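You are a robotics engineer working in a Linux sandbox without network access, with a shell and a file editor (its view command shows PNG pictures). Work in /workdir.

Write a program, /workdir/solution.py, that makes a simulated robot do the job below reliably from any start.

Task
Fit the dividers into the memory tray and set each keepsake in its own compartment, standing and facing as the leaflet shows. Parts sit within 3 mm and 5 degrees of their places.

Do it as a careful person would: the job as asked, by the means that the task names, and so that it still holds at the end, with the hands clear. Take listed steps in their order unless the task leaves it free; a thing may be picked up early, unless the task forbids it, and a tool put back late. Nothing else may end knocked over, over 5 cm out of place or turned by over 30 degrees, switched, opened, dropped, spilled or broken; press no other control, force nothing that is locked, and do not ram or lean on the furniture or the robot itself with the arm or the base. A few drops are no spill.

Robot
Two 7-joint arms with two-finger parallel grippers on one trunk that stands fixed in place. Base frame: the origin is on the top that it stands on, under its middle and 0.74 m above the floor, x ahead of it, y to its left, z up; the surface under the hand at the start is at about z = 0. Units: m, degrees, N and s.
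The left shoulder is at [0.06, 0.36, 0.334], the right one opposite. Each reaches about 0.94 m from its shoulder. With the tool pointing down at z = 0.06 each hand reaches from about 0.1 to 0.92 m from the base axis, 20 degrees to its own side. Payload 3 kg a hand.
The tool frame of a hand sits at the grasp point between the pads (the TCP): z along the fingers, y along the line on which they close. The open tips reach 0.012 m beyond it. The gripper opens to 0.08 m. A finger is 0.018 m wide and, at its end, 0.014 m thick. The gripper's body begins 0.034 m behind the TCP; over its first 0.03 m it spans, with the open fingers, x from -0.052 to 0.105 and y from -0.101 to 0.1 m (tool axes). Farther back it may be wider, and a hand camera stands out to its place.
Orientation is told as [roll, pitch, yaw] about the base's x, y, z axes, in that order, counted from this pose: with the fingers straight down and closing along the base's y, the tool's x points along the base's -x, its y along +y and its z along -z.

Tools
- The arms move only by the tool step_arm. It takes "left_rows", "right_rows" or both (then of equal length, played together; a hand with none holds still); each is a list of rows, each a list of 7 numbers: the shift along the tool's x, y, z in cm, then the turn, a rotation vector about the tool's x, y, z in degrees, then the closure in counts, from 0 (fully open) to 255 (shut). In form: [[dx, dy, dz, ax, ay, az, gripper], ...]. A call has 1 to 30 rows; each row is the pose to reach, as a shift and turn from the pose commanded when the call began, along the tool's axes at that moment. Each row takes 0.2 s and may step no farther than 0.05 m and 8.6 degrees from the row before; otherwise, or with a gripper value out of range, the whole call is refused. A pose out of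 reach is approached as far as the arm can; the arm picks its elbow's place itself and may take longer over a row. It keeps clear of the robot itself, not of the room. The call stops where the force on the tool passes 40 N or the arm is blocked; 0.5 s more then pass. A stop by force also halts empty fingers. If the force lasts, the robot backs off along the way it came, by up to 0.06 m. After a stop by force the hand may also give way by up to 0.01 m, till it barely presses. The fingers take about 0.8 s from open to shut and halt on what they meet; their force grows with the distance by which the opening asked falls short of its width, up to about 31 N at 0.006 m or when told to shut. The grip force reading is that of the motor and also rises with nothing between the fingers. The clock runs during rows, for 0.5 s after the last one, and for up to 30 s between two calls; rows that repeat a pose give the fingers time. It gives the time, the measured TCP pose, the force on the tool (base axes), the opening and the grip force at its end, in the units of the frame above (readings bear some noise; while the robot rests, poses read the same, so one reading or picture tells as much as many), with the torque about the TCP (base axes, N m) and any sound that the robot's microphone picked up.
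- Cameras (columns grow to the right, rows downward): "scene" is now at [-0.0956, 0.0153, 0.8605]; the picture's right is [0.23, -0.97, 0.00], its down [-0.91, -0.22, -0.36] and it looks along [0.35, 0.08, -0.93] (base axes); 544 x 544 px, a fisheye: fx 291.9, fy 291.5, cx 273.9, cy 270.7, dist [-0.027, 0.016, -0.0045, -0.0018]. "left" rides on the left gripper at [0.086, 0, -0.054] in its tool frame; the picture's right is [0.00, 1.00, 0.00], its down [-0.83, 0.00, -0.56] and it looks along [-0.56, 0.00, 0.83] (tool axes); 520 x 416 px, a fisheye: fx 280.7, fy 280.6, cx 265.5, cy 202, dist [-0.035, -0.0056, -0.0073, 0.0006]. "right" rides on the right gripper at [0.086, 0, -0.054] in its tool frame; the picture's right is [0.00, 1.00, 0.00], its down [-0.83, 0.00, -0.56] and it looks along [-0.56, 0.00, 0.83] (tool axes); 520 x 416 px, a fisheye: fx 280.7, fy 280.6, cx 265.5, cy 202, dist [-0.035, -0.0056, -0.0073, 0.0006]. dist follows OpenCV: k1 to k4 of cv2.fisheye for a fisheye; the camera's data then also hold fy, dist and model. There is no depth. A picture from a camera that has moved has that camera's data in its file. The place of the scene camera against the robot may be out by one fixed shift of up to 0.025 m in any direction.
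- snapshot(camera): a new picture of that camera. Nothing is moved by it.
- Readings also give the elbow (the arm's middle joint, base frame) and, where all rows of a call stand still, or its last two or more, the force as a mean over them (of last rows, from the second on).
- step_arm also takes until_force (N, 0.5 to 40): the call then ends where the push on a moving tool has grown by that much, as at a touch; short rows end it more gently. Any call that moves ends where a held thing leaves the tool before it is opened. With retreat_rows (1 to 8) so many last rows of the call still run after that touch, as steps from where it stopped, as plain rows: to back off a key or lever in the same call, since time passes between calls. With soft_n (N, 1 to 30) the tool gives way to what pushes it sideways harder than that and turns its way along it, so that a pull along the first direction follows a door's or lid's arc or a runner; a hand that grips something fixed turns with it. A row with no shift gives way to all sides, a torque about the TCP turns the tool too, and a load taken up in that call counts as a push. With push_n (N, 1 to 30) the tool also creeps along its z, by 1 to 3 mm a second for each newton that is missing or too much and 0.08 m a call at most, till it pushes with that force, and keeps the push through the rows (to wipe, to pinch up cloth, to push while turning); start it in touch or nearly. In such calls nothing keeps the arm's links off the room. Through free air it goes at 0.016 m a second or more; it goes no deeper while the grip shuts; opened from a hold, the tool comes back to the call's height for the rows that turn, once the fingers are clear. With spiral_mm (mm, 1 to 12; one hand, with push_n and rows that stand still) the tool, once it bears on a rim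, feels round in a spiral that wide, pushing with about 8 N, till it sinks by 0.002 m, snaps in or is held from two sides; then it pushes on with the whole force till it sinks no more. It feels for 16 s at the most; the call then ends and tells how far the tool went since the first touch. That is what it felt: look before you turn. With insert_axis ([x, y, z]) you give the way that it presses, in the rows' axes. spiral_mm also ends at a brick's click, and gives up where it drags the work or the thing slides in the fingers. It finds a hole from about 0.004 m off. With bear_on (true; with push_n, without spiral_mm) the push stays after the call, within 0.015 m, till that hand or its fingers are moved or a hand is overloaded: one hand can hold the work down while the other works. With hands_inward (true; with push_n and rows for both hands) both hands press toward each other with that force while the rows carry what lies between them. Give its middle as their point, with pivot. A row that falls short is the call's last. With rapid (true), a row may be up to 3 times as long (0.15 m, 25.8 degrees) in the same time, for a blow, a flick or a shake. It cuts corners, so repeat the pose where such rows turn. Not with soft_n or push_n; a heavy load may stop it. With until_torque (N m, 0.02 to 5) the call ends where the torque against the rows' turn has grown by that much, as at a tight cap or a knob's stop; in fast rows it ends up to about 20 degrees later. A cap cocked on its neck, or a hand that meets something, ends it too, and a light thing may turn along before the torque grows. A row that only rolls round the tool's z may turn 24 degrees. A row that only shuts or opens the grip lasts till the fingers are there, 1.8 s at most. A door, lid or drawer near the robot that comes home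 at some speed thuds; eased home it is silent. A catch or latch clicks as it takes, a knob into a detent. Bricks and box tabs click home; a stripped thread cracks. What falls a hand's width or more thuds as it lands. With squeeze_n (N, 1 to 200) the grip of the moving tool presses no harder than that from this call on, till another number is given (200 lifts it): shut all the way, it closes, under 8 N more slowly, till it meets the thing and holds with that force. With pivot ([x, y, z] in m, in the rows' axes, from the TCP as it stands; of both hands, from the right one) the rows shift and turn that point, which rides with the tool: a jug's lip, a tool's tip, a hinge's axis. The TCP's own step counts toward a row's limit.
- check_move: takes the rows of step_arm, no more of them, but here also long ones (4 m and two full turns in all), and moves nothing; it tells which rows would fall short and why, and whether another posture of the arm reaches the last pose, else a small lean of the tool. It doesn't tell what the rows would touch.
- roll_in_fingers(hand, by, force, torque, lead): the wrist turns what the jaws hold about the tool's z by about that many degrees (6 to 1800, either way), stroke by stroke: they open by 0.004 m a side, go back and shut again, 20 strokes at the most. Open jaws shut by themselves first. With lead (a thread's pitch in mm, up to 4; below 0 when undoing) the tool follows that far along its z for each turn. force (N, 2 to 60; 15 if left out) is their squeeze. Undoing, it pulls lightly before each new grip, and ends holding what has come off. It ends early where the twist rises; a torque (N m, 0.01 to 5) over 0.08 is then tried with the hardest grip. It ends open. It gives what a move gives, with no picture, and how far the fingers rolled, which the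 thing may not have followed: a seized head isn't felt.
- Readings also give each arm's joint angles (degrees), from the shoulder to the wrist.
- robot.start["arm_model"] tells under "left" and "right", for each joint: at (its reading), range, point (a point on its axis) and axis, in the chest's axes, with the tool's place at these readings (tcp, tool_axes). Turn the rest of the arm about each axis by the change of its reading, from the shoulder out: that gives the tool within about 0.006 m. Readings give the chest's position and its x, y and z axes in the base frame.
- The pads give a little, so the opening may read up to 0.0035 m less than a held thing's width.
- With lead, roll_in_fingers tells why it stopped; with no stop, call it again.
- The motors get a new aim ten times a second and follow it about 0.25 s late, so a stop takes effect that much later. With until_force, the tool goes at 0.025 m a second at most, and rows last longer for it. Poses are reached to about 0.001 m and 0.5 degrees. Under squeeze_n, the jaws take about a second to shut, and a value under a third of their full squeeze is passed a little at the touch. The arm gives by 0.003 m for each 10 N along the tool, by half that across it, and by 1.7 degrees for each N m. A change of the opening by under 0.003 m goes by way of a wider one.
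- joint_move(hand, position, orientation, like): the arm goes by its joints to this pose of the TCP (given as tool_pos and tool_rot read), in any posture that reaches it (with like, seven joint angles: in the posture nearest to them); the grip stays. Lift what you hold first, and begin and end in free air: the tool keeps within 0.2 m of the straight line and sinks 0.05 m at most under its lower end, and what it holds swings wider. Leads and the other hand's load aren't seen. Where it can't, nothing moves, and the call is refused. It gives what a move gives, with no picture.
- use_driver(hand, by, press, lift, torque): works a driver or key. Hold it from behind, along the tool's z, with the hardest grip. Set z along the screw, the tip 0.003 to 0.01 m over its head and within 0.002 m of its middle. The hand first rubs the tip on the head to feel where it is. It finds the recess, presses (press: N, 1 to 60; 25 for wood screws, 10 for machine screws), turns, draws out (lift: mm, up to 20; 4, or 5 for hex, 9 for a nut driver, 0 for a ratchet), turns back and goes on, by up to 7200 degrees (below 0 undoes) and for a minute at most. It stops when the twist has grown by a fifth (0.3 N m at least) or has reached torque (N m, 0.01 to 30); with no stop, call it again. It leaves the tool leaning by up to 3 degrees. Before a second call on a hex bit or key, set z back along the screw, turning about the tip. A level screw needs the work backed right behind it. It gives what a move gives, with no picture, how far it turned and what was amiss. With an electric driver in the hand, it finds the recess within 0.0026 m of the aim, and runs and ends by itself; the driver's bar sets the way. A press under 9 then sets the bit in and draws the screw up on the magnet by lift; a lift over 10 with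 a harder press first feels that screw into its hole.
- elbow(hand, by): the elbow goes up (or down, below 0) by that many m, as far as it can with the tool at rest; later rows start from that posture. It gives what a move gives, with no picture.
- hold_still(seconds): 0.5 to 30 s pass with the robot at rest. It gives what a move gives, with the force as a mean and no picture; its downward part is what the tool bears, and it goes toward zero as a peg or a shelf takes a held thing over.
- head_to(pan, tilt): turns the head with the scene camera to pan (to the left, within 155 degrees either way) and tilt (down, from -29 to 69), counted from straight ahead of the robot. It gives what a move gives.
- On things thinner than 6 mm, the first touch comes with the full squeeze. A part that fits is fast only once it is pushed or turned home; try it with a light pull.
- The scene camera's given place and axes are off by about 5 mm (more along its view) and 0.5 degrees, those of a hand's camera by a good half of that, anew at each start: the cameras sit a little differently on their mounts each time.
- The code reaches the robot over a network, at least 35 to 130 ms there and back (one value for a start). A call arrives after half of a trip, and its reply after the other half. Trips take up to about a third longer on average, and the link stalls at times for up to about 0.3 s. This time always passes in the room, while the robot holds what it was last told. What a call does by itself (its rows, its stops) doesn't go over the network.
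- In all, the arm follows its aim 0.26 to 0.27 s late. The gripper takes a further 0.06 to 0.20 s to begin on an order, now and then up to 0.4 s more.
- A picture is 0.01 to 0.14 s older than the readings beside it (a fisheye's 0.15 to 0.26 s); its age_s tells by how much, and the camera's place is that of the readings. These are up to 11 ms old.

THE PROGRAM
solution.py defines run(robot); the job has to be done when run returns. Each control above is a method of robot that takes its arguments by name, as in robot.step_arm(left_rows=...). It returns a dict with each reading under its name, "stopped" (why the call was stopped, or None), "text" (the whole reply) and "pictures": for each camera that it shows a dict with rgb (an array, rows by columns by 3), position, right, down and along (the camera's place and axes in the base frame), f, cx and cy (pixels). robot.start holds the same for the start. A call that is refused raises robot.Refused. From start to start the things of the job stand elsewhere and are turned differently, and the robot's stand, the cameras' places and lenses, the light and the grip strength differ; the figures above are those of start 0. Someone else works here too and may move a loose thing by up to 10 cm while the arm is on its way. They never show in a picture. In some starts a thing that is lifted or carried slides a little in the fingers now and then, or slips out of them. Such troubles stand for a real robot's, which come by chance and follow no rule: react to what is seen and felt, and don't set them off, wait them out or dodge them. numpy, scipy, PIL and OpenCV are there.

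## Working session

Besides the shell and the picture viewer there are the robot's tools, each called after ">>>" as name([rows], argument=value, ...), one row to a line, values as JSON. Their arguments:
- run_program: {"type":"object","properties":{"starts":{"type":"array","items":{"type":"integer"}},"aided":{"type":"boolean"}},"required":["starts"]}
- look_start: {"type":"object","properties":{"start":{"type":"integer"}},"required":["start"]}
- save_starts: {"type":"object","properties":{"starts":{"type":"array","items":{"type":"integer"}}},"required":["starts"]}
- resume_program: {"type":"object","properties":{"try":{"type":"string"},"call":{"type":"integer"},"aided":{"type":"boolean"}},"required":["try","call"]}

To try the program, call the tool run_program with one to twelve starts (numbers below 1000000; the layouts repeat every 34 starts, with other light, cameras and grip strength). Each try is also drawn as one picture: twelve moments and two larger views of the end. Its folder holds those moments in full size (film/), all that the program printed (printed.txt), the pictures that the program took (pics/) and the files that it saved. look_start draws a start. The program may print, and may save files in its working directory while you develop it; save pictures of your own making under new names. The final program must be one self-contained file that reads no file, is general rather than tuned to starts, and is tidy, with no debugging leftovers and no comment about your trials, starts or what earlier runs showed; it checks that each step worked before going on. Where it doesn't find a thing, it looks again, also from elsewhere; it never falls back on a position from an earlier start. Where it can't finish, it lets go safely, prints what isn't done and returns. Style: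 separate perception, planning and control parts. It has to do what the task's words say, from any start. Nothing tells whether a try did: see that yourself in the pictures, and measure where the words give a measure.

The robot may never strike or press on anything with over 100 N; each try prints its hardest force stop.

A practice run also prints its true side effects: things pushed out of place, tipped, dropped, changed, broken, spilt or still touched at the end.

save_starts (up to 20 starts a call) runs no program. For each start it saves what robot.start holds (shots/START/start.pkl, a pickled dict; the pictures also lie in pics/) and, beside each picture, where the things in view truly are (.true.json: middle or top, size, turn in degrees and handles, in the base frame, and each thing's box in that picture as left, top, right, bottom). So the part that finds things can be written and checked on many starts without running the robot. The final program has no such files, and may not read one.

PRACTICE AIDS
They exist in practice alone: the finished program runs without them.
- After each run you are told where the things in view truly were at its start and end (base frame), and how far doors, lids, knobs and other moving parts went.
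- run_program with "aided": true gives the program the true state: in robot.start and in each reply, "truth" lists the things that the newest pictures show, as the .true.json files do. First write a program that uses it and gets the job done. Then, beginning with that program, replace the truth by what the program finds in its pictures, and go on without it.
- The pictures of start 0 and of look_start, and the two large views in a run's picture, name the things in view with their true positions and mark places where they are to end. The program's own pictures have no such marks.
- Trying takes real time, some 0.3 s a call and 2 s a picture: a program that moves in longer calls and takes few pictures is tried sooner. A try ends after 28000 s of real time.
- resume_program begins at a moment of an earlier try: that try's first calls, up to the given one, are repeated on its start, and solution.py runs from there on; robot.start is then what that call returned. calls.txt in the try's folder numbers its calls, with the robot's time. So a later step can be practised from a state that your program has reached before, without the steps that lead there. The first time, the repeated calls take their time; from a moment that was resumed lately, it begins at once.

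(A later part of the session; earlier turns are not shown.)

```bash
cd /workdir; ls; wc -l src/*.py; cat src/a_base.py src/b_kit.py
```

```text
__pycache__
build.sh
dev
pics
runs
shots
solution.py
src
start0
truth_all.py
  177 src/a_base.py
  174 src/b_kit.py
  102 src/b_robot.py
  546 src/c_perception.py
  333 src/d_planning.py
  211 src/e_control.py
  264 src/f_task.py
 1807 total
"""Fits the dividers into the memory tray and sets each keepsake in its compartment.

Parts of this file:
  geometry    poses and solids
  the kit     shapes of the things, and where the leaflet wants them
  perception  cameras, finding things, fitting their shapes to pictures
  planning    arm postures, clearance, paths, choice of hand and grip
  control     guarded motions of the robot
  the job     the steps in the leaflet's order, each checked before the next

Lengths are in metres (in millimetres where shapes are written down), angles in degrees,
poses are 4 x 4 matrices in the base frame.
"""
from dataclasses import dataclass, field, replace
from itertools import product

import cv2
import numpy as np
from scipy import ndimage
from scipy.optimize import least_squares, linear_sum_assignment
from scipy.sparse.csgraph import dijkstra
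from scipy.spatial import ConvexHull
from scipy.spatial.transform import Rotation

MM = 1e-3
HANDS = ("left", "right")


# ======================================================================================
# Geometry
# ======================================================================================

def turn(axis, degrees):
    """Rotation matrices about "x", "y" or "z", one for each angle."""
    k = "xyz".index(axis)
    i, j = (k + 1) % 3, (k + 2) % 3
    angle = np.radians(degrees)
    matrix = np.zeros(np.shape(angle) + (3, 3))
    matrix[..., k, k] = 1
    matrix[..., i, i] = matrix[..., j, j] = np.cos(angle)
    matrix[..., j, i] = np.sin(angle)
    matrix[..., i, j] = -np.sin(angle)
    return matrix


def pose(position=(0, 0, 0), rotation=None):
    matrix = np.eye(4)
    matrix[:3, 3] = position
    if rotation is not None:
        matrix[:3, :3] = rotation
    return matrix


def flat_pose(x, y, yaw=0.0, z=0.0):
    return pose((x, y, z), turn("z", yaw))


def twist(vector):
    """The pose of a shift (m) and a rotation vector (rad)."""
    return pose(vector[:3], Rotation.from_rotvec(vector[3:]).as_matrix())


def inverse(frame):
    return pose(-frame[:3, :3].T @ frame[:3, 3], frame[:3, :3].T)


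def apply(frame, points):
    return np.asarray(points) @ frame[:3, :3].T + frame[:3, 3]


def raised(frame, height):
    return pose((0, 0, height)) @ frame


def yaw_of(frame):
    return np.degrees(np.arctan2(frame[1, 0], frame[0, 0]))


def tilt_of(frame):
    return np.degrees(np.arccos(np.clip(frame[2, 2], -1, 1)))


def rotation_vector(matrix):
    return Rotation.from_matrix(matrix[:3, :3]).as_rotvec(degrees=True)


def difference(a, b):
    """Distance and angle between two poses."""
    return np.linalg.norm(a[:3, 3] - b[:3, 3]), np.linalg.norm(rotation_vector(inverse(a) @ b))


def nearest(frames, frame):
    return min(frames, key=lambda other: difference(other, frame)[1])


def wrap(angle, period=360.0):
    return (angle + period / 2) % period - period / 2


def unit(vector):
    return vector / (np.linalg.norm(vector, axis=-1, keepdims=True) + 1e-12)


def box(x, y, z):
    """Corners of a box from its ranges along the three axes."""
    return np.array(list(product(x, y, z)), float)


def prism(outline, bottom, top):
    return np.array([(x, y, z) for x, y in outline for z in (bottom, top)], float)


def circle(radius, centre=(0, 0), sides=24):
    angles = np.linspace(0, 2 * np.pi, sides, endpoint=False)
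    return np.column_stack([np.cos(angles), np.sin(angles)]) * radius + centre


def lathe(*rings, sides=24):
    """Corners of a round body from (radius, height) pairs."""
    return np.array([(x, y, z) for radius, z in rings for x, y in circle(radius, sides=sides)])


class Solid:
    """A union of convex pieces, each given as (paint, corners in mm)."""

    def __init__(self, *pieces, spacing=1.5):
        planes, paints, starts, points, tangents = [], [], [], [], []
        for paint, corners in pieces:
            hull = ConvexHull(corners * MM)
            _, first, face_of = np.unique(hull.equations.round(6), axis=0,
                                          return_index=True, return_inverse=True)
            starts.append(len(planes))
            planes.extend(hull.equations[first])
            paints.extend([PAINT_NAMES.index(paint)] * len(first))
            for facet, k in product(range(len(hull.simplices)), range(3)):
                if face_of[facet] < face_of[hull.neighbors[facet, k]]:
                    a, b = hull.points[np.delete(hull.simplices[facet], k)]
                    count = int(round(np.linalg.norm(b - a) / (spacing * MM)))
                    points.extend(a + (b - a) * (i + 0.5) / count for i in range(count))
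                    tangents.extend([unit(b - a)] * count)
        self.planes, self.paints, self.starts = np.array(planes), np.array(paints), np.array(starts)
        self.piece_of = np.searchsorted(self.starts, np.arange(len(planes)), side="right") - 1
        _, distinct = np.unique((np.array(points) / (0.4 * MM)).round(), axis=0, return_index=True)
        self.edge_points = np.array(points)[distinct]
        self.edge_tangents = np.array(tangents)[distinct]
        corners = np.vstack([corners for _, corners in pieces]) * MM
        self.corners = corners[ConvexHull(corners).vertices]
        self.low, self.high = corners.min(0), corners.max(0)
        self.centre = (self.low + self.high) / 2
        self.radius = np.linalg.norm(corners - self.centre, axis=1).max()
        self.grain = min(self.radius / 18, (self.high - self.low).min() / 2.5)   # a step that resolves its shape
        self.reach = np.linalg.norm(corners, axis=1).max()

    def cast(self, origin, rays):
        """Distance to the first face that each ray meets (inf for none), and that face."""
        depth, face = np.full(len(rays), np.inf), np.zeros(len(rays), int)
        offset = self.centre - origin
        near = np.flatnonzero(offset @ offset - (rays @ offset) ** 2 < self.radius ** 2)
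        if len(near):
            slope = rays[near] @ self.planes[:, :3].T
            slope[np.abs(slope) < 1e-9] = 1e-9
            reach = -(self.planes[:, :3] @ origin + self.planes[:, 3]) / slope
            entries = np.where(slope < 0, reach, -np.inf)
            enter = np.maximum.reduceat(entries, self.starts, axis=1)
            leave = np.minimum.reduceat(np.where(slope > 0, reach, np.inf), self.starts, axis=1)
            enter[(enter > leave) | (enter < 0)] = np.inf
            piece = enter.argmin(axis=1)
            depth[near] = enter.min(axis=1)
            face[near] = np.where(self.piece_of == piece[:, None], entries, -np.inf).argmax(axis=1)
        return depth, face

    def distance(self, points):
        """About how far the points are from the solid; below 0 inside."""
        heights = points @ self.planes[:, :3].T + self.planes[:, 3]
        return np.maximum.reduceat(heights, self.starts, axis=-1).min(axis=-1)


# ======================================================================================
# The kit
# ======================================================================================

# Colours of upward faces as a camera without a colour cast sees them beside the mat.
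PAINTS = {
    "mat": (61, 80, 101), "walnut": (90, 68, 51), "lining": (184, 172, 150), "slot": (45, 34, 24),
    "pink": (174, 128, 143), "card": (70, 92, 124), "beech": (152, 128, 100), "oak": (100, 76, 55),
    "paper": (165, 160, 155), "white": (180, 176, 168), "navy": (42, 62, 108), "sky": (105, 134, 161),
    "sea": (67, 109, 117), "sand": (156, 136, 111), "orange": (148, 88, 56), "dusk": (70, 55, 66),
    "glow": (144, 98, 70), "yellow": (177, 148, 47), "red": (145, 48, 51), "teal": (40, 88, 90),
    "green": (62, 108, 62), "purple": (46, 30, 70), "brass": (106, 93, 56), "needle": (42, 44, 48),
    "glass": (134, 117, 90), "cork": (108, 82, 58), "hidden": (0, 0, 0),
}
PAINT_NAMES = list(PAINTS)
MAT, HIDDEN = PAINT_NAMES.index("mat"), PAINT_NAMES.index("hidden")

PITCH = 62          # from one compartment to the next, mm
FLOOR, RIM = 10, 34  # heights of the tray's floor and of its rim and fitted dividers, mm
SLOT_WIDTH, SLOT_DEPTH = 4.8, 4.6
GROOVES = (-84, -42, 0, 42, 84)   # across the holder, mm
GROOVE_FLOOR = 6


def print_on(paint, outline, height, layer=1):
    """A flat print on a top face."""
    return paint, prism(outline, height - 0.5, height + 0.03 * layer)


def rectangle(x, y):
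    return list(product(x, y))


def tray_solid(slots):
    half, deep = SLOT_WIDTH / 2, SLOT_DEPTH
    pieces = [("lining", box((-122, 122), (-91, 91), (0, FLOOR))),
              print_on("pink", rectangle((-58, -4), (35, 89)), FLOOR),
              print_on("card", rectangle((66, 120), (-89, -35)), FLOOR)]
    for s in (-1, 1):
        pieces += [("walnut", box((-135, 135), (91 * s, 104 * s), (0, RIM))),
                   ("walnut", box((122 * s, 135 * s), (-91, 91), (0, RIM)))]
        if slots:
            pieces += [("slot", box((x - half, x + half), (90.97 * s, (91 + deep) * s), (FLOOR, RIM + 0.03)))
                       for x in (-PITCH, 0, PITCH)]
            pieces += [("slot", box((121.97 * s, (122 + deep) * s), (y - half, y + half), (FLOOR, RIM + 0.03)))
                       for y in (-PITCH / 2, PITCH / 2)]
    return Solid(*pieces, spacing=3)


def divider_solid(length, notches, whole, notched):
    """A strip that is whole over one range of heights and notched over the other."""
    ends = [-length / 2, *(x + side for x in notches for side in (-2.4, 2.4)), length / 2]
    teeth = [("beech", box(ends[i:i + 2], (-2, 2), notched)) for i in range(0, len(ends), 2)]
    return Solid(("beech", box((-length / 2, length / 2), (-2, 2), whole)), *teeth, spacing=2)


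def holder_solid(loaded):
    pieces = [("oak", box((-60, 60), (y + 2.5 * s, y + 9 * s), (GROOVE_FLOOR, 15)))
              for y in GROOVES for s in (-1, 1)]
    if loaded:
        pieces += [("beech", box((-95, 95), (y - 2, y + 2), (GROOVE_FLOOR, GROOVE_FLOOR + 24))) for y in GROOVES]
    return Solid(("oak", box((-60, 60), (-100, 100), (0, GROOVE_FLOOR))), *pieces, spacing=4)


def photo_solid(frame_paint, x, y, bands):
    """A framed photo of half sizes x and y; bands are (paint, lower edge, upper edge)."""
    return Solid((frame_paint, box((-x, x), (-y, y), (0, 16.5))),
                 print_on("white", rectangle((2 - x, x - 2), (2 - y, y - 2)), 16.5),
                 *(print_on(paint, rectangle((4.5 - x, x - 4.5), edges), 16.5, 2) for paint, *edges in bands))


def pointed(paint, angles, tip, root, spread, bottom, top):
    """Kites from the middle outward, such as the points of a star."""
    def at(radius, angle):
        return radius * np.cos(np.radians(angle)), radius * np.sin(np.radians(angle))
    return [(paint, prism([(0, 0), at(root, a - spread), at(tip, a), at(root, a + spread)], bottom, top))
            for a in angles]


HALF_HEART = [(0, -15.5), (4.5, -10.3), (13.5, -2.5), (17.3, 2.5), (19, 8), (17.8, 13), (14.3, 16.3),
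              (9, 17.4), (4, 15.5), (0, 10)]

TRAY = tray_solid(slots=True)
HOLDER, LOADED_HOLDER = holder_solid(loaded=False), holder_solid(loaded=True)
LEAFLET = Solid(("paper", np.vstack([box((-210, 210), (-96, 96), (0,)), box((-210, 210), (38, 42), (265,))])),
                spacing=10)
LONG_DIVIDER = divider_solid(252, (-PITCH, 0, PITCH), whole=(0, 12), notched=(12, 24))
SHORT_DIVIDER = divider_solid(190, (-PITCH / 2, PITCH / 2), whole=(12, 24), notched=(0, 12))
BEACH_PHOTO = photo_solid("navy", 22, 17, [("sand", -12.5, -7), ("sea", -7, 2), ("sky", 2, 12.5)])
SUNSET_PHOTO = photo_solid("orange", 17, 22, [("dusk", -17.5, -3), ("glow", -3, 9), ("dusk", 9, 17.5)])
STAR = Solid(*pointed("yellow", range(90, 450, 72), 20, 10.8, 36, 0, 16))
HEART = Solid(*(("red", prism([(s * x, y) for x, y in HALF_HEART], 0, 16)) for s in (-1, 1)))
COMPASS = Solid(("brass", lathe((18, 0), (18, 14.5), (16.7, 16))), print_on("white", circle(15.2), 16),
                *pointed("needle", range(0, 360, 90), 14.3, 3.3, 45, 15.5, 16.06))
BOAT = Solid(("teal", prism([(-21, 0), (21, 0), *rectangle((-10, 10), (-11, 11))], 0, 13)),
             ("white", box((-8, 8), (-6, 6), (13, 22))), ("teal", lathe((3, 22), (3, 30), sides=10)))
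HUT = Solid(("green", np.vstack([box((-15, 15), (-13.8, 13.8), (0, 22)), box((0,), (-13.8, 13.8), (33,))])),
            ("white", box((-5, 5), (-14, 14), (0, 18))))
PAIL = Solid(("purple", lathe((12.3, 0), (16.5, 27))))
BOTTLE = Solid(("glass", lathe((12.3, 0), (12.3, 23.5), (6.8, 30.5))),
               ("glass", lathe((6.6, 30.5), (6.6, 35.5), sides=16)),
               ("cork", lathe((5.5, 35.5), (5.8, 41), sides=16)))
LIGHTHOUSE = Solid(("white", lathe((13, 0), (12.3, 7), sides=16)), ("red", lathe((12.3, 7), (11.4, 15), sides=16)),
                   ("white", lathe((11.4, 15), (9.7, 31), sides=16)), ("white", lathe((11, 31), (11, 33), sides=16)),
                   ("red", lathe((5.5, 33), (5.5, 40), sides=12)), ("red", lathe((7.5, 40), (0.2, 46), sides=12)))


ROUND = 45   # the period of a round thing: the steps in which grips on it are tried


@dataclass(frozen=True)
class Grip:
    """A way to hold a thing, in its own frame (mm): the pads close along y turned by angle."""
    width: float
    tips: float      # height of the fingertips over the thing's base
    angle: float = 0
    x: float = 0
    y: float = 0
    cost: float = 0  # of a grip that is only second best


@dataclass(eq=False)
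class Thing:
    name: str
    solid: Solid
    period: int = 360    # the turn after which it looks the same
    pose: np.ndarray = None

    def alike(self, frame):
        """The poses that can't be told from this one."""
        return [frame @ flat_pose(0, 0, angle) for angle in range(0, 360, self.period)]

    def turned_like(self, frame, model):
        """The pose that can't be told from the frame and is nearest to the model."""
        angle = yaw_of(inverse(frame) @ model)
        return frame @ flat_pose(0, 0, angle if self.period == ROUND else angle - wrap(angle, self.period))


@dataclass(eq=False)
class Part(Thing):
    place: np.ndarray = None    # in the tray's frame
    grips: tuple = ()
    fitted: bool = False

    @property
    def is_divider(self):
        return self.solid in (LONG_DIVIDER, SHORT_DIVIDER)


def leaflet_steps():
    """The parts, in the order in which the leaflet has them fitted."""
    def part(name, solid, period, column, row, *grips, yaw=0):
        place = flat_pose(column * PITCH * MM, row * PITCH * MM, yaw, FLOOR * MM)
        if 180 % period:
            grips += tuple(replace(grip, angle=grip.angle + 180) for grip in grips)
        return Part(name, solid, period, place=place, grips=grips)

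    long_grips = [Grip(4, 10.5, x=x, cost=cost) for x, cost in ((0, 0), (-40, 2), (40, 3), (-93, 5), (93, 6))]
    short_grips = [Grip(4, 10.5, x=x, cost=cost) for x, cost in ((-8, 0), (-62, 3), (62, 5))]
    return [
        *(part("long divider", LONG_DIVIDER, 180, 0, row, *long_grips) for row in (0.5, -0.5)),
        *(part("short divider", SHORT_DIVIDER, 180, column, 0, *short_grips, yaw=90) for column in (-1, 0, 1)),
        part("beach photo", BEACH_PHOTO, 360, -1.5, 1, Grip(34, 7), Grip(44, 7, 90, cost=0.5)),
        part("star", STAR, 72, 0.5, 1, Grip(35, 6.5, y=2.5)),
        part("lighthouse", LIGHTHOUSE, ROUND, 1.5, 1, Grip(22, 16)),
        part("boat", BOAT, 180, -1.5, 0, Grip(12, 14.5), Grip(16, 14.5, 90, cost=1)),
        part("compass", COMPASS, 90, -0.5, 0, Grip(36, 6.5), Grip(36, 6.5, 30), Grip(36, 6.5, 60)),
        part("heart", HEART, 360, 0.5, 0, Grip(33, 6.5, 41, -3.3, 3.8), Grip(33, 6.5, -41, 3.3, 3.8),
             Grip(38, 6.5, 90, y=7, cost=1), Grip(33, 6.5, y=1, cost=2)),
        part("beach hut", HUT, 180, 1.5, 0, Grip(28, 19), Grip(30, 12, 90, cost=1)),
        part("sand bottle", BOTTLE, ROUND, -1.5, -1, Grip(24.6, 9)),
        part("sunset photo", SUNSET_PHOTO, 360, -0.5, -1, Grip(34, 7, 90), Grip(44, 7, cost=0.5)),
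        part("pail", PAIL, ROUND, 0.5, -1, Grip(33, 15)),
    ]
```

```bash
cd /workdir; cat src/b_robot.py src/d_planning.py
```

```text
# ======================================================================================
# The robot's body
# ======================================================================================

SHOULDER = np.array([0.06, -0.36, 0.334])   # of the right arm; the left one is its mirror image
UPPER_ARM, FOREARM, WRIST_TO_TCP = np.array([[0.0825, 0, 0.316], [-0.0825, 0, 0.384], [-0.088, 0, 0.207]])
MIRROR = {"left": np.diag([1.0, -1, 1, 1]), "right": np.eye(4)}
JOINT_LOW = np.array([-164, -99, -164, 6, -164, -33, -209])
JOINT_HIGH = np.array([164, 99, 164, 174, 164, 179, 119])
PARKED = np.array([0.0, -30, 0, 90, 0, 120, 0])
DOWN = pose(rotation=np.diag([-1.0, 1, -1]))   # the tool's axes at roll, pitch and yaw 0
TIP = 0.012                                    # the fingertips' reach beyond the TCP
FULL_OPENING = 0.08

STAND = Solid(("hidden", lathe((51, 0), (51, 43))), ("hidden", box((-46, 33), (-30, 30), (43, 93))),
              ("hidden", box((-105, 73), (-26, 26), (93, 111))),
              ("hidden", np.vstack([prism(circle(20, (0, 0), 8), 111, 112), prism(circle(28, (-150, 0), 8), 780, 781)])),
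              *(("hidden", prism([(x, side * 360 + s * y) for x, y in ((-95, 55), (-40, 95), (90, 95), (135, 40))
                                  for s in (-1, 1)], 0, 25)) for side in (-1, 1)), spacing=6)
FINGERS = {side: Solid(("hidden", box((-9, 9), (0, 14 * side), (-10, 12))),
                       ("hidden", np.vstack([box((-9, 9), (5 * side, 14 * side), (-10,)),
                                             box((-11, 11), (13 * side, 26 * side), (-26, -34))])))
           for side in (-1, 1)}
PALM = Solid(("hidden", box((-24, 24), (-101, 101), (-34, -95))),
             ("hidden", box((-52, 105), (-22, 22), (-42, -95))), spacing=4)

# Balls that cover each link, from the foot to the hand: x, y, z and radius in the link's frame, mm.
LINK_BALLS = [np.array(balls) * MM for balls in (
    [(0, 0, -300, 75), (-75, 0, -290, 95), (0, 0, -240, 68), (0, 0, -175, 62), (0, 0, -110, 64)],
    [(0, -55, 0, 66), (0, 55, 0, 66)],
    [(0, 0, 100, 64), (0, 0, 175, 60), (20, 0, 250, 62), (82, -50, 316, 62), (82, 50, 316, 62)],
    [(-65, 0, 70, 62), (-82, 0, 150, 58)],
    [(0, 0, -170, 62), (0, -65, -90, 45), (0, 65, -90, 45), (0, -65, 0, 58), (0, 65, 0, 58)],
    [(-10, 0, 0, 58), (-88, 0, -30, 55), (-88, 0, 30, 50)],
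    [(0, 0, -130, 48), (0, -65, -130, 30), (0, 65, -130, 30), (45, 0, -85, 20), (85, 0, -62, 30),
     (-33, 0, -66, 27), *((0, y, -62, 30) for y in (-78, -39, 0, 39, 78)), (0, -30, -18, 20), (0, 30, -18, 20)])]
BALL_LINK = np.concatenate([[link] * len(balls) for link, balls in enumerate(LINK_BALLS)])
BALL_RADIUS = np.vstack(LINK_BALLS)[:, 3]
GRIPPER_BALLS = 10   # the last so many cover what PALM and FINGERS describe more closely


def link_frames(hand, joints):
    """The frames of the links that carry balls, the tool last, for one posture or many."""
    q = np.moveaxis(np.asarray(joints, float), -1, 0)
    upper = turn("z", q[0]) @ turn("y", q[1]) @ turn("z", q[2])
    fore = upper @ turn("y", q[3])
    rolled = fore @ turn("z", q[4])
    bent = rolled @ turn("y", q[5])
    elbow = SHOULDER + upper @ UPPER_ARM
    wrist = elbow + fore @ FOREARM
    links = [(np.eye(3), SHOULDER), (turn("z", q[0]), SHOULDER), (upper, SHOULDER), (fore, elbow),
             (rolled, wrist), (bent, wrist), (bent @ turn("z", q[6]), wrist + bent @ WRIST_TO_TCP)]
    frames = np.tile(np.eye(4), (len(links), *q.shape[1:], 1, 1))
    for frame, (axes, origin) in zip(frames, links):
        frame[..., :3, :3], frame[..., :3, 3] = axes, origin
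    return MIRROR[hand] @ frames @ MIRROR[hand]


def tool_at(hand, joints):
    return link_frames(hand, joints)[-1]


def carried(frames, points):
    """The points, given in each of the frames, in the base frame."""
    return points @ np.swapaxes(frames[..., :3, :3], -1, -2) + frames[..., None, :3, 3]


def ball_centres(frames):
    return np.concatenate([carried(frame, balls[:, :3]) for frame, balls in zip(frames, LINK_BALLS)], axis=-2)


def body_balls(joints, looking=None):
    """Centres and radii of balls that cover both arms, but for the hand that is looking."""
    return np.vstack([np.column_stack([ball_centres(link_frames(hand, joints[hand])), BALL_RADIUS + 0.012])
                      [(BALL_LINK < 5) | (hand != looking)] for hand in HANDS])


def postures(hand, tool, margin=4.0):
    """Joint angles that put the tool at this pose, sampled over the last joint."""
    tool = MIRROR[hand] @ tool @ MIRROR[hand]
    q7, branch = np.array(list(product(np.arange(JOINT_LOW[6], JOINT_HIGH[6], 2.0), (-1, 1)))).T
    bent = tool[:3, :3] @ turn("z", -q7)
    wrist = tool[:3, 3] - SHOULDER - bent @ WRIST_TO_TCP
    upper, fore = np.linalg.norm([UPPER_ARM, FOREARM], axis=1)
    straight = np.arctan2(UPPER_ARM[0], UPPER_ARM[2]) - np.arctan2(FOREARM[0], FOREARM[2])
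    with np.errstate(invalid="ignore"):
        q4 = np.degrees(straight + np.arccos(((wrist ** 2).sum(axis=1) - upper ** 2 - fore ** 2)
                                             / (2 * upper * fore)))
        from_fore = turn("y", -q4) @ UPPER_ARM + FOREARM
        from_bent = np.einsum("nji,nj->ni", bent, wrist)
        spread = np.arccos(from_fore[:, 2] / np.hypot(from_bent[:, 0], from_bent[:, 2]))
    q6 = wrap(np.degrees(branch * spread - np.arctan2(from_bent[:, 0], from_bent[:, 2])) - 90) + 90
    unrolled = np.einsum("nij,nj->ni", turn("y", q6), from_bent)
    q5 = wrap(np.degrees(np.arctan2(0, from_fore[:, 0]) - np.arctan2(unrolled[:, 1], unrolled[:, 0])))
    arm = bent @ turn("y", -q6) @ turn("z", -q5) @ turn("y", -q4)
    q1, q3 = np.degrees(np.arctan2([arm[:, 1, 2], arm[:, 2, 1]], [arm[:, 0, 2], -arm[:, 2, 0]]))
    q2 = np.degrees(np.arccos(np.clip(arm[:, 2, 2], -1, 1)))
    joints = np.vstack([np.column_stack([*shoulder, q4, q5, q6, q7])
                        for shoulder in ((q1, q2, q3), (wrap(q1 + 180), -q2, wrap(q3 + 180)))])
    return joints[np.all((joints > JOINT_LOW + margin) & (joints < JOINT_HIGH - margin), axis=1)]


# ======================================================================================
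# Planning
# ======================================================================================

HOVER = 0.075       # over a grip or a place: the hand's camera has it in the middle of its picture
HEADROOM = 0.06     # all that lies on the table is lower than this
WALL_GAP = 0.14     # walls may stand this near to the mat
BODY_GAP = 0.035    # kept from the robot's own body, of which BODY_SLACK may be given up at a stop
BODY_SLACK = 0.025
WORK_CENTRE = np.array([0.35, 0.0, 0.0])
PICK_GAP, RELEASE_GAP = 0.008, 0.002   # between each open finger and the thing
JOINT_WEIGHT = np.array([1.5, 1.5, 1, 1, 0.7, 0.7, 0.3]) / 180


def other(hand):
    return HANDS[1 - HANDS.index(hand)]


def effort(start, goal):
    return np.linalg.norm((goal - start) * JOINT_WEIGHT, axis=-1)


def distances(a, b):
    """From each point of one set to each of another."""
    squares = (a ** 2).sum(axis=-1)[..., None] + (b ** 2).sum(axis=-1)[..., None, :] - 2 * a @ np.swapaxes(b, -1, -2)
    return np.sqrt(squares.clip(0))


class Space:
    """The room that one arm has, with the other arm at rest and perhaps a load in the hand."""

    def __init__(self, scene, hand, other_joints=PARKED, load=None):
        self.scene, self.hand = scene, hand
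        self.other = ball_centres(link_frames(other(hand), other_joints))
        self.loaded = load is not None
        self.points = np.vstack([(0, 0, TIP), *([load] if self.loaded else [])])
        self.radii = np.concatenate([BALL_RADIUS, np.full(len(self.points), 0.004)])
        self.links = np.concatenate([BALL_LINK, np.full(len(self.points), 6)])
        self.gripper = np.arange(len(self.radii)) >= len(BALL_RADIUS) - GRIPPER_BALLS

    def gaps(self, joints, low=False):
        """Gaps to each kind of obstacle in each posture, that to the robot's body first.

        A low gripper is among the things on the table, where hand_gap checks it instead.
        """
        frames = link_frames(self.hand, joints)
        centres = np.concatenate([ball_centres(frames), carried(frames[-1], self.points)], axis=1)
        x, y, z = np.moveaxis(centres, -1, 0)
        near, far = self.scene.table.low - WALL_GAP, self.scene.table.high + WALL_GAP
        inner = self.links < 4
        own = distances(centres, centres[:, inner]) - self.radii[inner]
        own[:, self.links[:, None] - self.links[inner] < 3] = 1
        column = np.where(self.links > 3, own[..., self.links[inner] < 2].min(axis=-1), 1)
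        body = np.minimum((distances(centres, self.other) - BALL_RADIUS).min(axis=-1), column)
        fixed = [body - BODY_GAP, own.min(axis=-1), np.min([far[0] - x, far[1] - y, y - near[1]], axis=0)]
        loose = [z - HEADROOM, STAND.distance(centres) - 0.005]
        deep = (z - self.radii < HEADROOM) & ~self.gripper & (self.links > 1)
        if low and deep.any():
            loose[0][deep] = np.min([z[deep], *(solid.distance(apply(inverse(frame), centres[deep]))
                                                for solid, frame in self.scene.solids())], axis=0) - 0.005
        if self.scene.leaflet.pose is not None:
            loose.append(LEAFLET.distance(apply(inverse(self.scene.leaflet.pose), centres)) - 0.012)
        moving = self.links > 1
        gaps = [(gap - self.radii)[:, moving].min(axis=1) for gap in fixed]
        gaps += [(gap - self.radii)[:, moving & ~(self.gripper & low)].min(axis=1) for gap in loose]
        return np.array([*gaps, *([-frames[-1][:, 2, 2] - 0.4] * self.loaded)]).T

    def options(self, tool, low=False):
        """Clear postures for a pose of the tool, and how awkward each is."""
        joints = postures(self.hand, tool)
        room = np.minimum(joints - JOINT_LOW, JOINT_HIGH - joints)
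        costs = (3 * np.exp(-room / 12).sum(axis=1) + (np.abs(joints[:, [2, 4]]) / 110).sum(axis=1) ** 2
                 + np.maximum(np.abs(joints[:, 0]) - 90, 0) / 45 + np.exp((35 - joints[:, 3]) / 12))
        best = np.argsort(costs)[:100:2]
        if not len(best):
            return joints, costs
        gaps = self.gaps(joints[best], low)
        clear = (gaps[:, 0] > -BODY_SLACK) & (gaps[:, 1:].min(axis=1) > 0)
        return joints[best][clear], costs[best][clear] + 1.2 * np.exp(-gaps[clear].min(axis=1) / 0.015)

    def hovering(self, hover, lows, low_costs):
        """The cost and the posture of hovering such that one of the low postures is near."""
        highs, high_costs = self.options(hover)
        change = np.abs(lows[:, None] - highs).max(axis=-1)
        costs = np.where(change < 40, (low_costs[:, None] + high_costs) / 2 + change / 60, np.inf).min(axis=0)
        return (costs.min(), highs[costs.argmin()]) if np.isfinite(costs).any() else (np.inf, None)

    def path(self, start, goal, seed=0):
        """Postures between which the joints can move evenly, from start to goal; None if there are none."""
        least = np.minimum(self.gaps(np.array([start, goal])).min(axis=0), 0) - 1e-6

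        def free(a, b):
            return np.all(self.gaps(np.linspace(a, b, 2 + int(np.abs(b - a).max() / 3))) >= least)

        if free(start, goal):
            return [goal]
        random = np.random.default_rng(seed)
        nodes = random.uniform([-150, -80, -60, 50, -30, -15, -200], [150, 60, 60, 165, 30, 15, 110], (560, 7))
        nodes[:, 5] += 180 - nodes[:, 1] - nodes[:, 3]
        nodes[:200] = np.linspace(start, goal, 200) + random.normal(0, 16, (200, 7))
        nodes[200:260] = np.repeat([start, goal], 30, axis=0) + random.normal(0, 8, (60, 7))
        for end, rise, inward in product((start, goal), (0.06, 0.14, 0.22), (0, 0.1)):
            tool = tool_at(self.hand, end)
            above = postures(self.hand, raised(pose(inward * unit(WORK_CENTRE - tool[:3, 3]) * [1, 1, 0]) @ tool, rise))
            nodes = np.vstack([nodes, above[np.argsort(effort(end, above))[:12:4]]])
        nodes = nodes[np.all((nodes > JOINT_LOW + 8) & (nodes < JOINT_HIGH - 8), axis=1)]
        nodes = np.vstack([start, goal, nodes[self.gaps(nodes).min(axis=1) > 0.005]])
        lengths = effort(nodes[:, None], nodes) ** 1.3 + 0.15
        known_free = set()
        for _ in range(600):
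            distance, previous = dijkstra(lengths, indices=1, return_predecessors=True)
            if np.isinf(distance[0]):
                break
            route = [0]
            while route[-1] != 1:
                route.append(previous[route[-1]])
            for edge in zip(route, route[1:]):
                if edge not in known_free and not free(*nodes[list(edge)]):
                    lengths[edge] = lengths[edge[::-1]] = 0
                    break
                known_free.add(edge)
            else:
                return list(nodes[route[1:]])
        return None


def gap_between(pieces, obstacles, enough=0.02):
    """The least gap between two lists of (solid, pose) pairs."""
    gap = enough
    for (piece, frame), (solid, place) in product(pieces, obstacles):
        if np.linalg.norm(frame[:3, 3] - place[:3, 3]) > piece.reach + solid.reach + gap:
            continue
        relative = inverse(place) @ frame
        corners = apply(relative, piece.corners)
        if np.all(corners.min(axis=0) < solid.high + gap) and np.all(corners.max(axis=0) > solid.low - gap):
            for body, points in ((solid, apply(relative, piece.edge_points)),
                                 (piece, apply(inverse(relative), solid.edge_points))):
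                close = np.all((points > body.low - gap) & (points < body.high + gap), axis=1)
                gap = body.distance(points[close]).min(initial=gap)
    return gap


def hand_gap(tool, opening, obstacles):
    """How far the fingers and the palm are from the table, the stand and (solid, pose) pairs."""
    pieces = [(PALM, tool), *((finger, tool @ pose((0, side * opening / 2, 0))) for side, finger in FINGERS.items())]
    lowest = min(apply(frame, piece.corners)[:, 2].min() for piece, frame in pieces)
    return gap_between(pieces, [*obstacles, (STAND, np.eye(4))], min(lowest, 0.02))


def hold_of(grip, lean=0):
    """The tool's pose in the frame of the thing that it holds."""
    return flat_pose(grip.x * MM, grip.y * MM, grip.angle, grip.tips * MM + TIP) @ DOWN @ pose(rotation=turn("y", lean))


def rough_grips(part):
    """Grips off the middle or askew, which will do to fetch a thing out of a corner."""
    grips = []
    for grip, askew, slide in product(part.grips, (0, -15, 15, -30, 30), (0, 8)):
        axes = turn("z", grip.angle + askew)
        across = (part.solid.corners / MM - (grip.x, grip.y, 0)) @ axes[:, 1]
        x, y, _ = (grip.x, grip.y, 0) + axes @ (slide, (across.max() + across.min()) / 2, 0)
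        grips.append(Grip(np.ptp(across), min(grip.tips, part.solid.high[2] / MM - 7), grip.angle + askew, x, y,
                          grip.cost + abs(askew) / 15 + slide / 8))
    return grips


def load_of(solid, held):
    """Points that outline a held solid, in the tool's frame."""
    return apply(held, np.vstack([solid.corners[::max(len(solid.corners) // 8, 1)],
                                  np.linspace(solid.low, solid.high, 9)]))


def viewpoint(point, distance, yaw, lean=0):
    """A pose of the tool from which its camera looks at a point."""
    axes = turn("z", yaw) @ DOWN[:3, :3] @ turn("y", lean)
    return pose(point - axes @ (CAMERA_PLACE + distance * CAMERA_AXIS), axes)


@dataclass
class Stop:
    """One end of a transfer: the thing's pose there, and the tool's pose and posture over it."""
    cost: float
    frame: np.ndarray
    hover: np.ndarray
    joints: np.ndarray
    opening: float
    lift: float = 0.0    # how far over its place the thing is let go, for the fingers to have room


@dataclass
class Transfer:
    cost: float
    part: Part
    hand: str
    grip: Grip
    hold: np.ndarray
    pick: Stop
    place: Stop
    final: bool = True


class Planner:
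    """Chooses the hand, the grip and the postures for moving a part."""

    def __init__(self, scene):
        self.scene = scene
        self.refused = []    # (hand, tool pose) that the robot would not reach

    def _stop(self, part, hand, hold, frame, opening, room, lift=0.0):
        """The stop with the handiest hover from which the way down is clear, or None."""
        tool, obstacles = raised(frame @ hold, lift), self.scene.solids(part)
        if any(hand == which and np.all(np.less(difference(tool, known), (0.025, 12))) for which, known in self.refused):
            return None
        space = Space(self.scene, hand, load=load_of(part.solid, inverse(hold)))
        lows = space.options(tool, low=True)
        if not len(lows[0]):
            return None
        gate = raised(frame @ hold, self.gate_height(part, frame, hold))
        back, inward = -tool[:3, 2] * [1, 1, 0], unit((WORK_CENTRE - tool[:3, 3]) * [1, 1, 0])
        for aside in (0, 0.04, 0.08):
            hover = pose(HOVER * back + aside * inward) @ raised(frame @ hold, HOVER)
            cost, joints = space.hovering(hover, *lows)
            if joints is not None:
                way = [pose(share * (hover - gate)[:3, 3]) @ gate for share in (0, 0.2, 0.4, 0.7)]
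                least = min(min(hand_gap(step, opening, obstacles), self.load_gap(part, step @ inverse(hold)))
                            for step in way)
                if least > 1.5 * MM:
                    cost += aside / 0.06 + 2 * np.exp(-min(room, least) / 0.003) + lift / 0.008
                    return Stop(cost, frame, hover, joints, opening, lift)
        return None

    def load_gap(self, part, frame):
        return gap_between([(part.solid, frame)], [*self.scene.solids(part), (STAND, np.eye(4))], 0.01)

    def gate_height(self, part, frame, hold):
        """How far to rise straight up for the fingers to clear the thing, or the thing its surroundings."""
        height = apply(frame, part.solid.corners)[:, 2].max() - (frame @ hold)[2, 3] + TIP + 0.009
        in_tray = self.scene.in_tray(frame[:3, 3], -part.solid.radius / 2)
        return max(height, (RIM + 8) * MM - frame[2, 3]) if in_tray else height

    def pick_stop(self, part, hand, grip, hold, frame):
        for gap in (PICK_GAP, PICK_GAP / 2):
            opening = grip.width * MM + 2 * gap
            room = hand_gap(frame @ hold, opening, self.scene.solids(part))
            if room > 1.5 * MM:
                return self._stop(part, hand, hold, frame, opening, room * gap / PICK_GAP)
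        return None

    def place_stop(self, part, hand, grip, hold, frame):
        opening = grip.width * MM + 2 * RELEASE_GAP
        lift, room = self.release_lift(part, frame @ hold, opening)
        return None if lift is None else self._stop(part, hand, hold, frame, opening, room + 0.002, lift)

    def release_lift(self, part, tool, opening):
        """How far the tool must stay over a pose for the fingers to open there, and their room then."""
        lift, obstacles = 0.0, self.scene.solids(part)
        while lift < (0.001 if part.is_divider else 0.022):
            room = hand_gap(raised(tool, lift), opening, obstacles)
            if room > 1.0 * MM:
                return lift, room
            lift += max(1.05 * MM - room, 1.0 * MM)
        return None, 0.0

    def transfers(self, part, origin, destinations, grips, leans, bound=np.inf):
        """The best way to move the part from one pose to any of some others, if it costs less than the bound."""
        best = None
        for grip, lean, hand in sorted(product(grips, leans, HANDS), key=lambda way: way[0].cost + abs(way[1]) / 15):
            hold, base = hold_of(grip, lean), grip.cost + abs(lean) / 15
            if base + 1.5 > bound:
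                break
            picks = [stop for frame in part.alike(origin) if (stop := self.pick_stop(part, hand, grip, hold, frame))
                     and base + stop.cost < bound]
            places = [stop for frame in (destinations if picks else ())
                      if (stop := self.place_stop(part, hand, grip, hold, frame))]
            for pick, place in product(picks, places):
                cost = base + pick.cost + place.cost + effort(pick.joints, place.joints)
                if cost < bound:
                    best, bound = Transfer(cost, part, hand, grip, hold, pick, place), cost
        return best

    def free_spots(self, part):
        """Places on the table with room round them, the handiest first."""
        points = np.array(list(product(np.arange(0.14, 0.56, 0.04), np.arange(-0.4, 0.41, 0.04), [0.01])))
        room = np.min([solid.distance(apply(inverse(frame), points))
                       for solid, frame in [*self.scene.solids(part), (STAND, np.eye(4))]], axis=0)
        good = (room > part.solid.radius + 0.025) & self.scene.table.holds(points, 0.06)
        awkward = np.linalg.norm(points - WORK_CENTRE, axis=1) - 2 * np.minimum(room, part.solid.radius + 0.06)
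        return points[good][np.argsort(awkward[good])]

    def direct(self, part, origin):
        targets = part.alike(self.scene.target(part))
        upright = self.transfers(part, origin, targets, part.grips, (0,))
        if upright and upright.cost < 9:
            return upright
        return self.transfers(part, origin, targets, part.grips, (-15, 15, -30, 30),
                              upright.cost if upright else np.inf) or upright

    def staging(self, part, bound=np.inf):
        """A transfer to a free spot from which the part can go straight to its place."""
        for grips in (part.grips, rough_grips(part)):
            for spot in self.free_spots(part)[::3][:4]:
                frames = [flat_pose(*spot[:2], yaw) for yaw in range(0, 360, 45)]
                move = self.transfers(part, part.pose, frames, grips, (0, -20, 20, -33, 33, 44, 50, 55), bound)
                if move is None:
                    break
                if self.direct(part, move.place.frame):
                    return replace(move, final=False)
        return None

    def next_move(self, part):
        """A transfer of the part to its place, or else to a better spot, or else of a neighbour out of its way."""
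        direct = self.direct(part, part.pose)
        if direct and (direct.cost < 15 or part.is_divider):
            return direct
        move = self.staging(part, direct.cost - 3 if direct else np.inf) or direct
        neighbours = {np.linalg.norm(loose.pose[:3, 3] - part.pose[:3, 3]): loose for loose in self.scene.loose()
                      if loose is not part and loose.pose is not None}
        for distance in sorted(neighbours):
            if move is None and distance < 0.16:
                move = self.staging(neighbours[distance])
        return move

    def viewing(self, hand, tools, start):
        """The handiest of these poses of the tool with its posture, as (cost, pose, posture)."""
        best = np.inf, None, None
        for tool in tools:
            joints, costs = Space(self.scene, hand).options(tool)
            if len(joints):
                costs = costs + effort(start, joints)
                best = min(best, (costs.min(), tool, joints[costs.argmin()]), key=lambda option: option[0])
        return best
```

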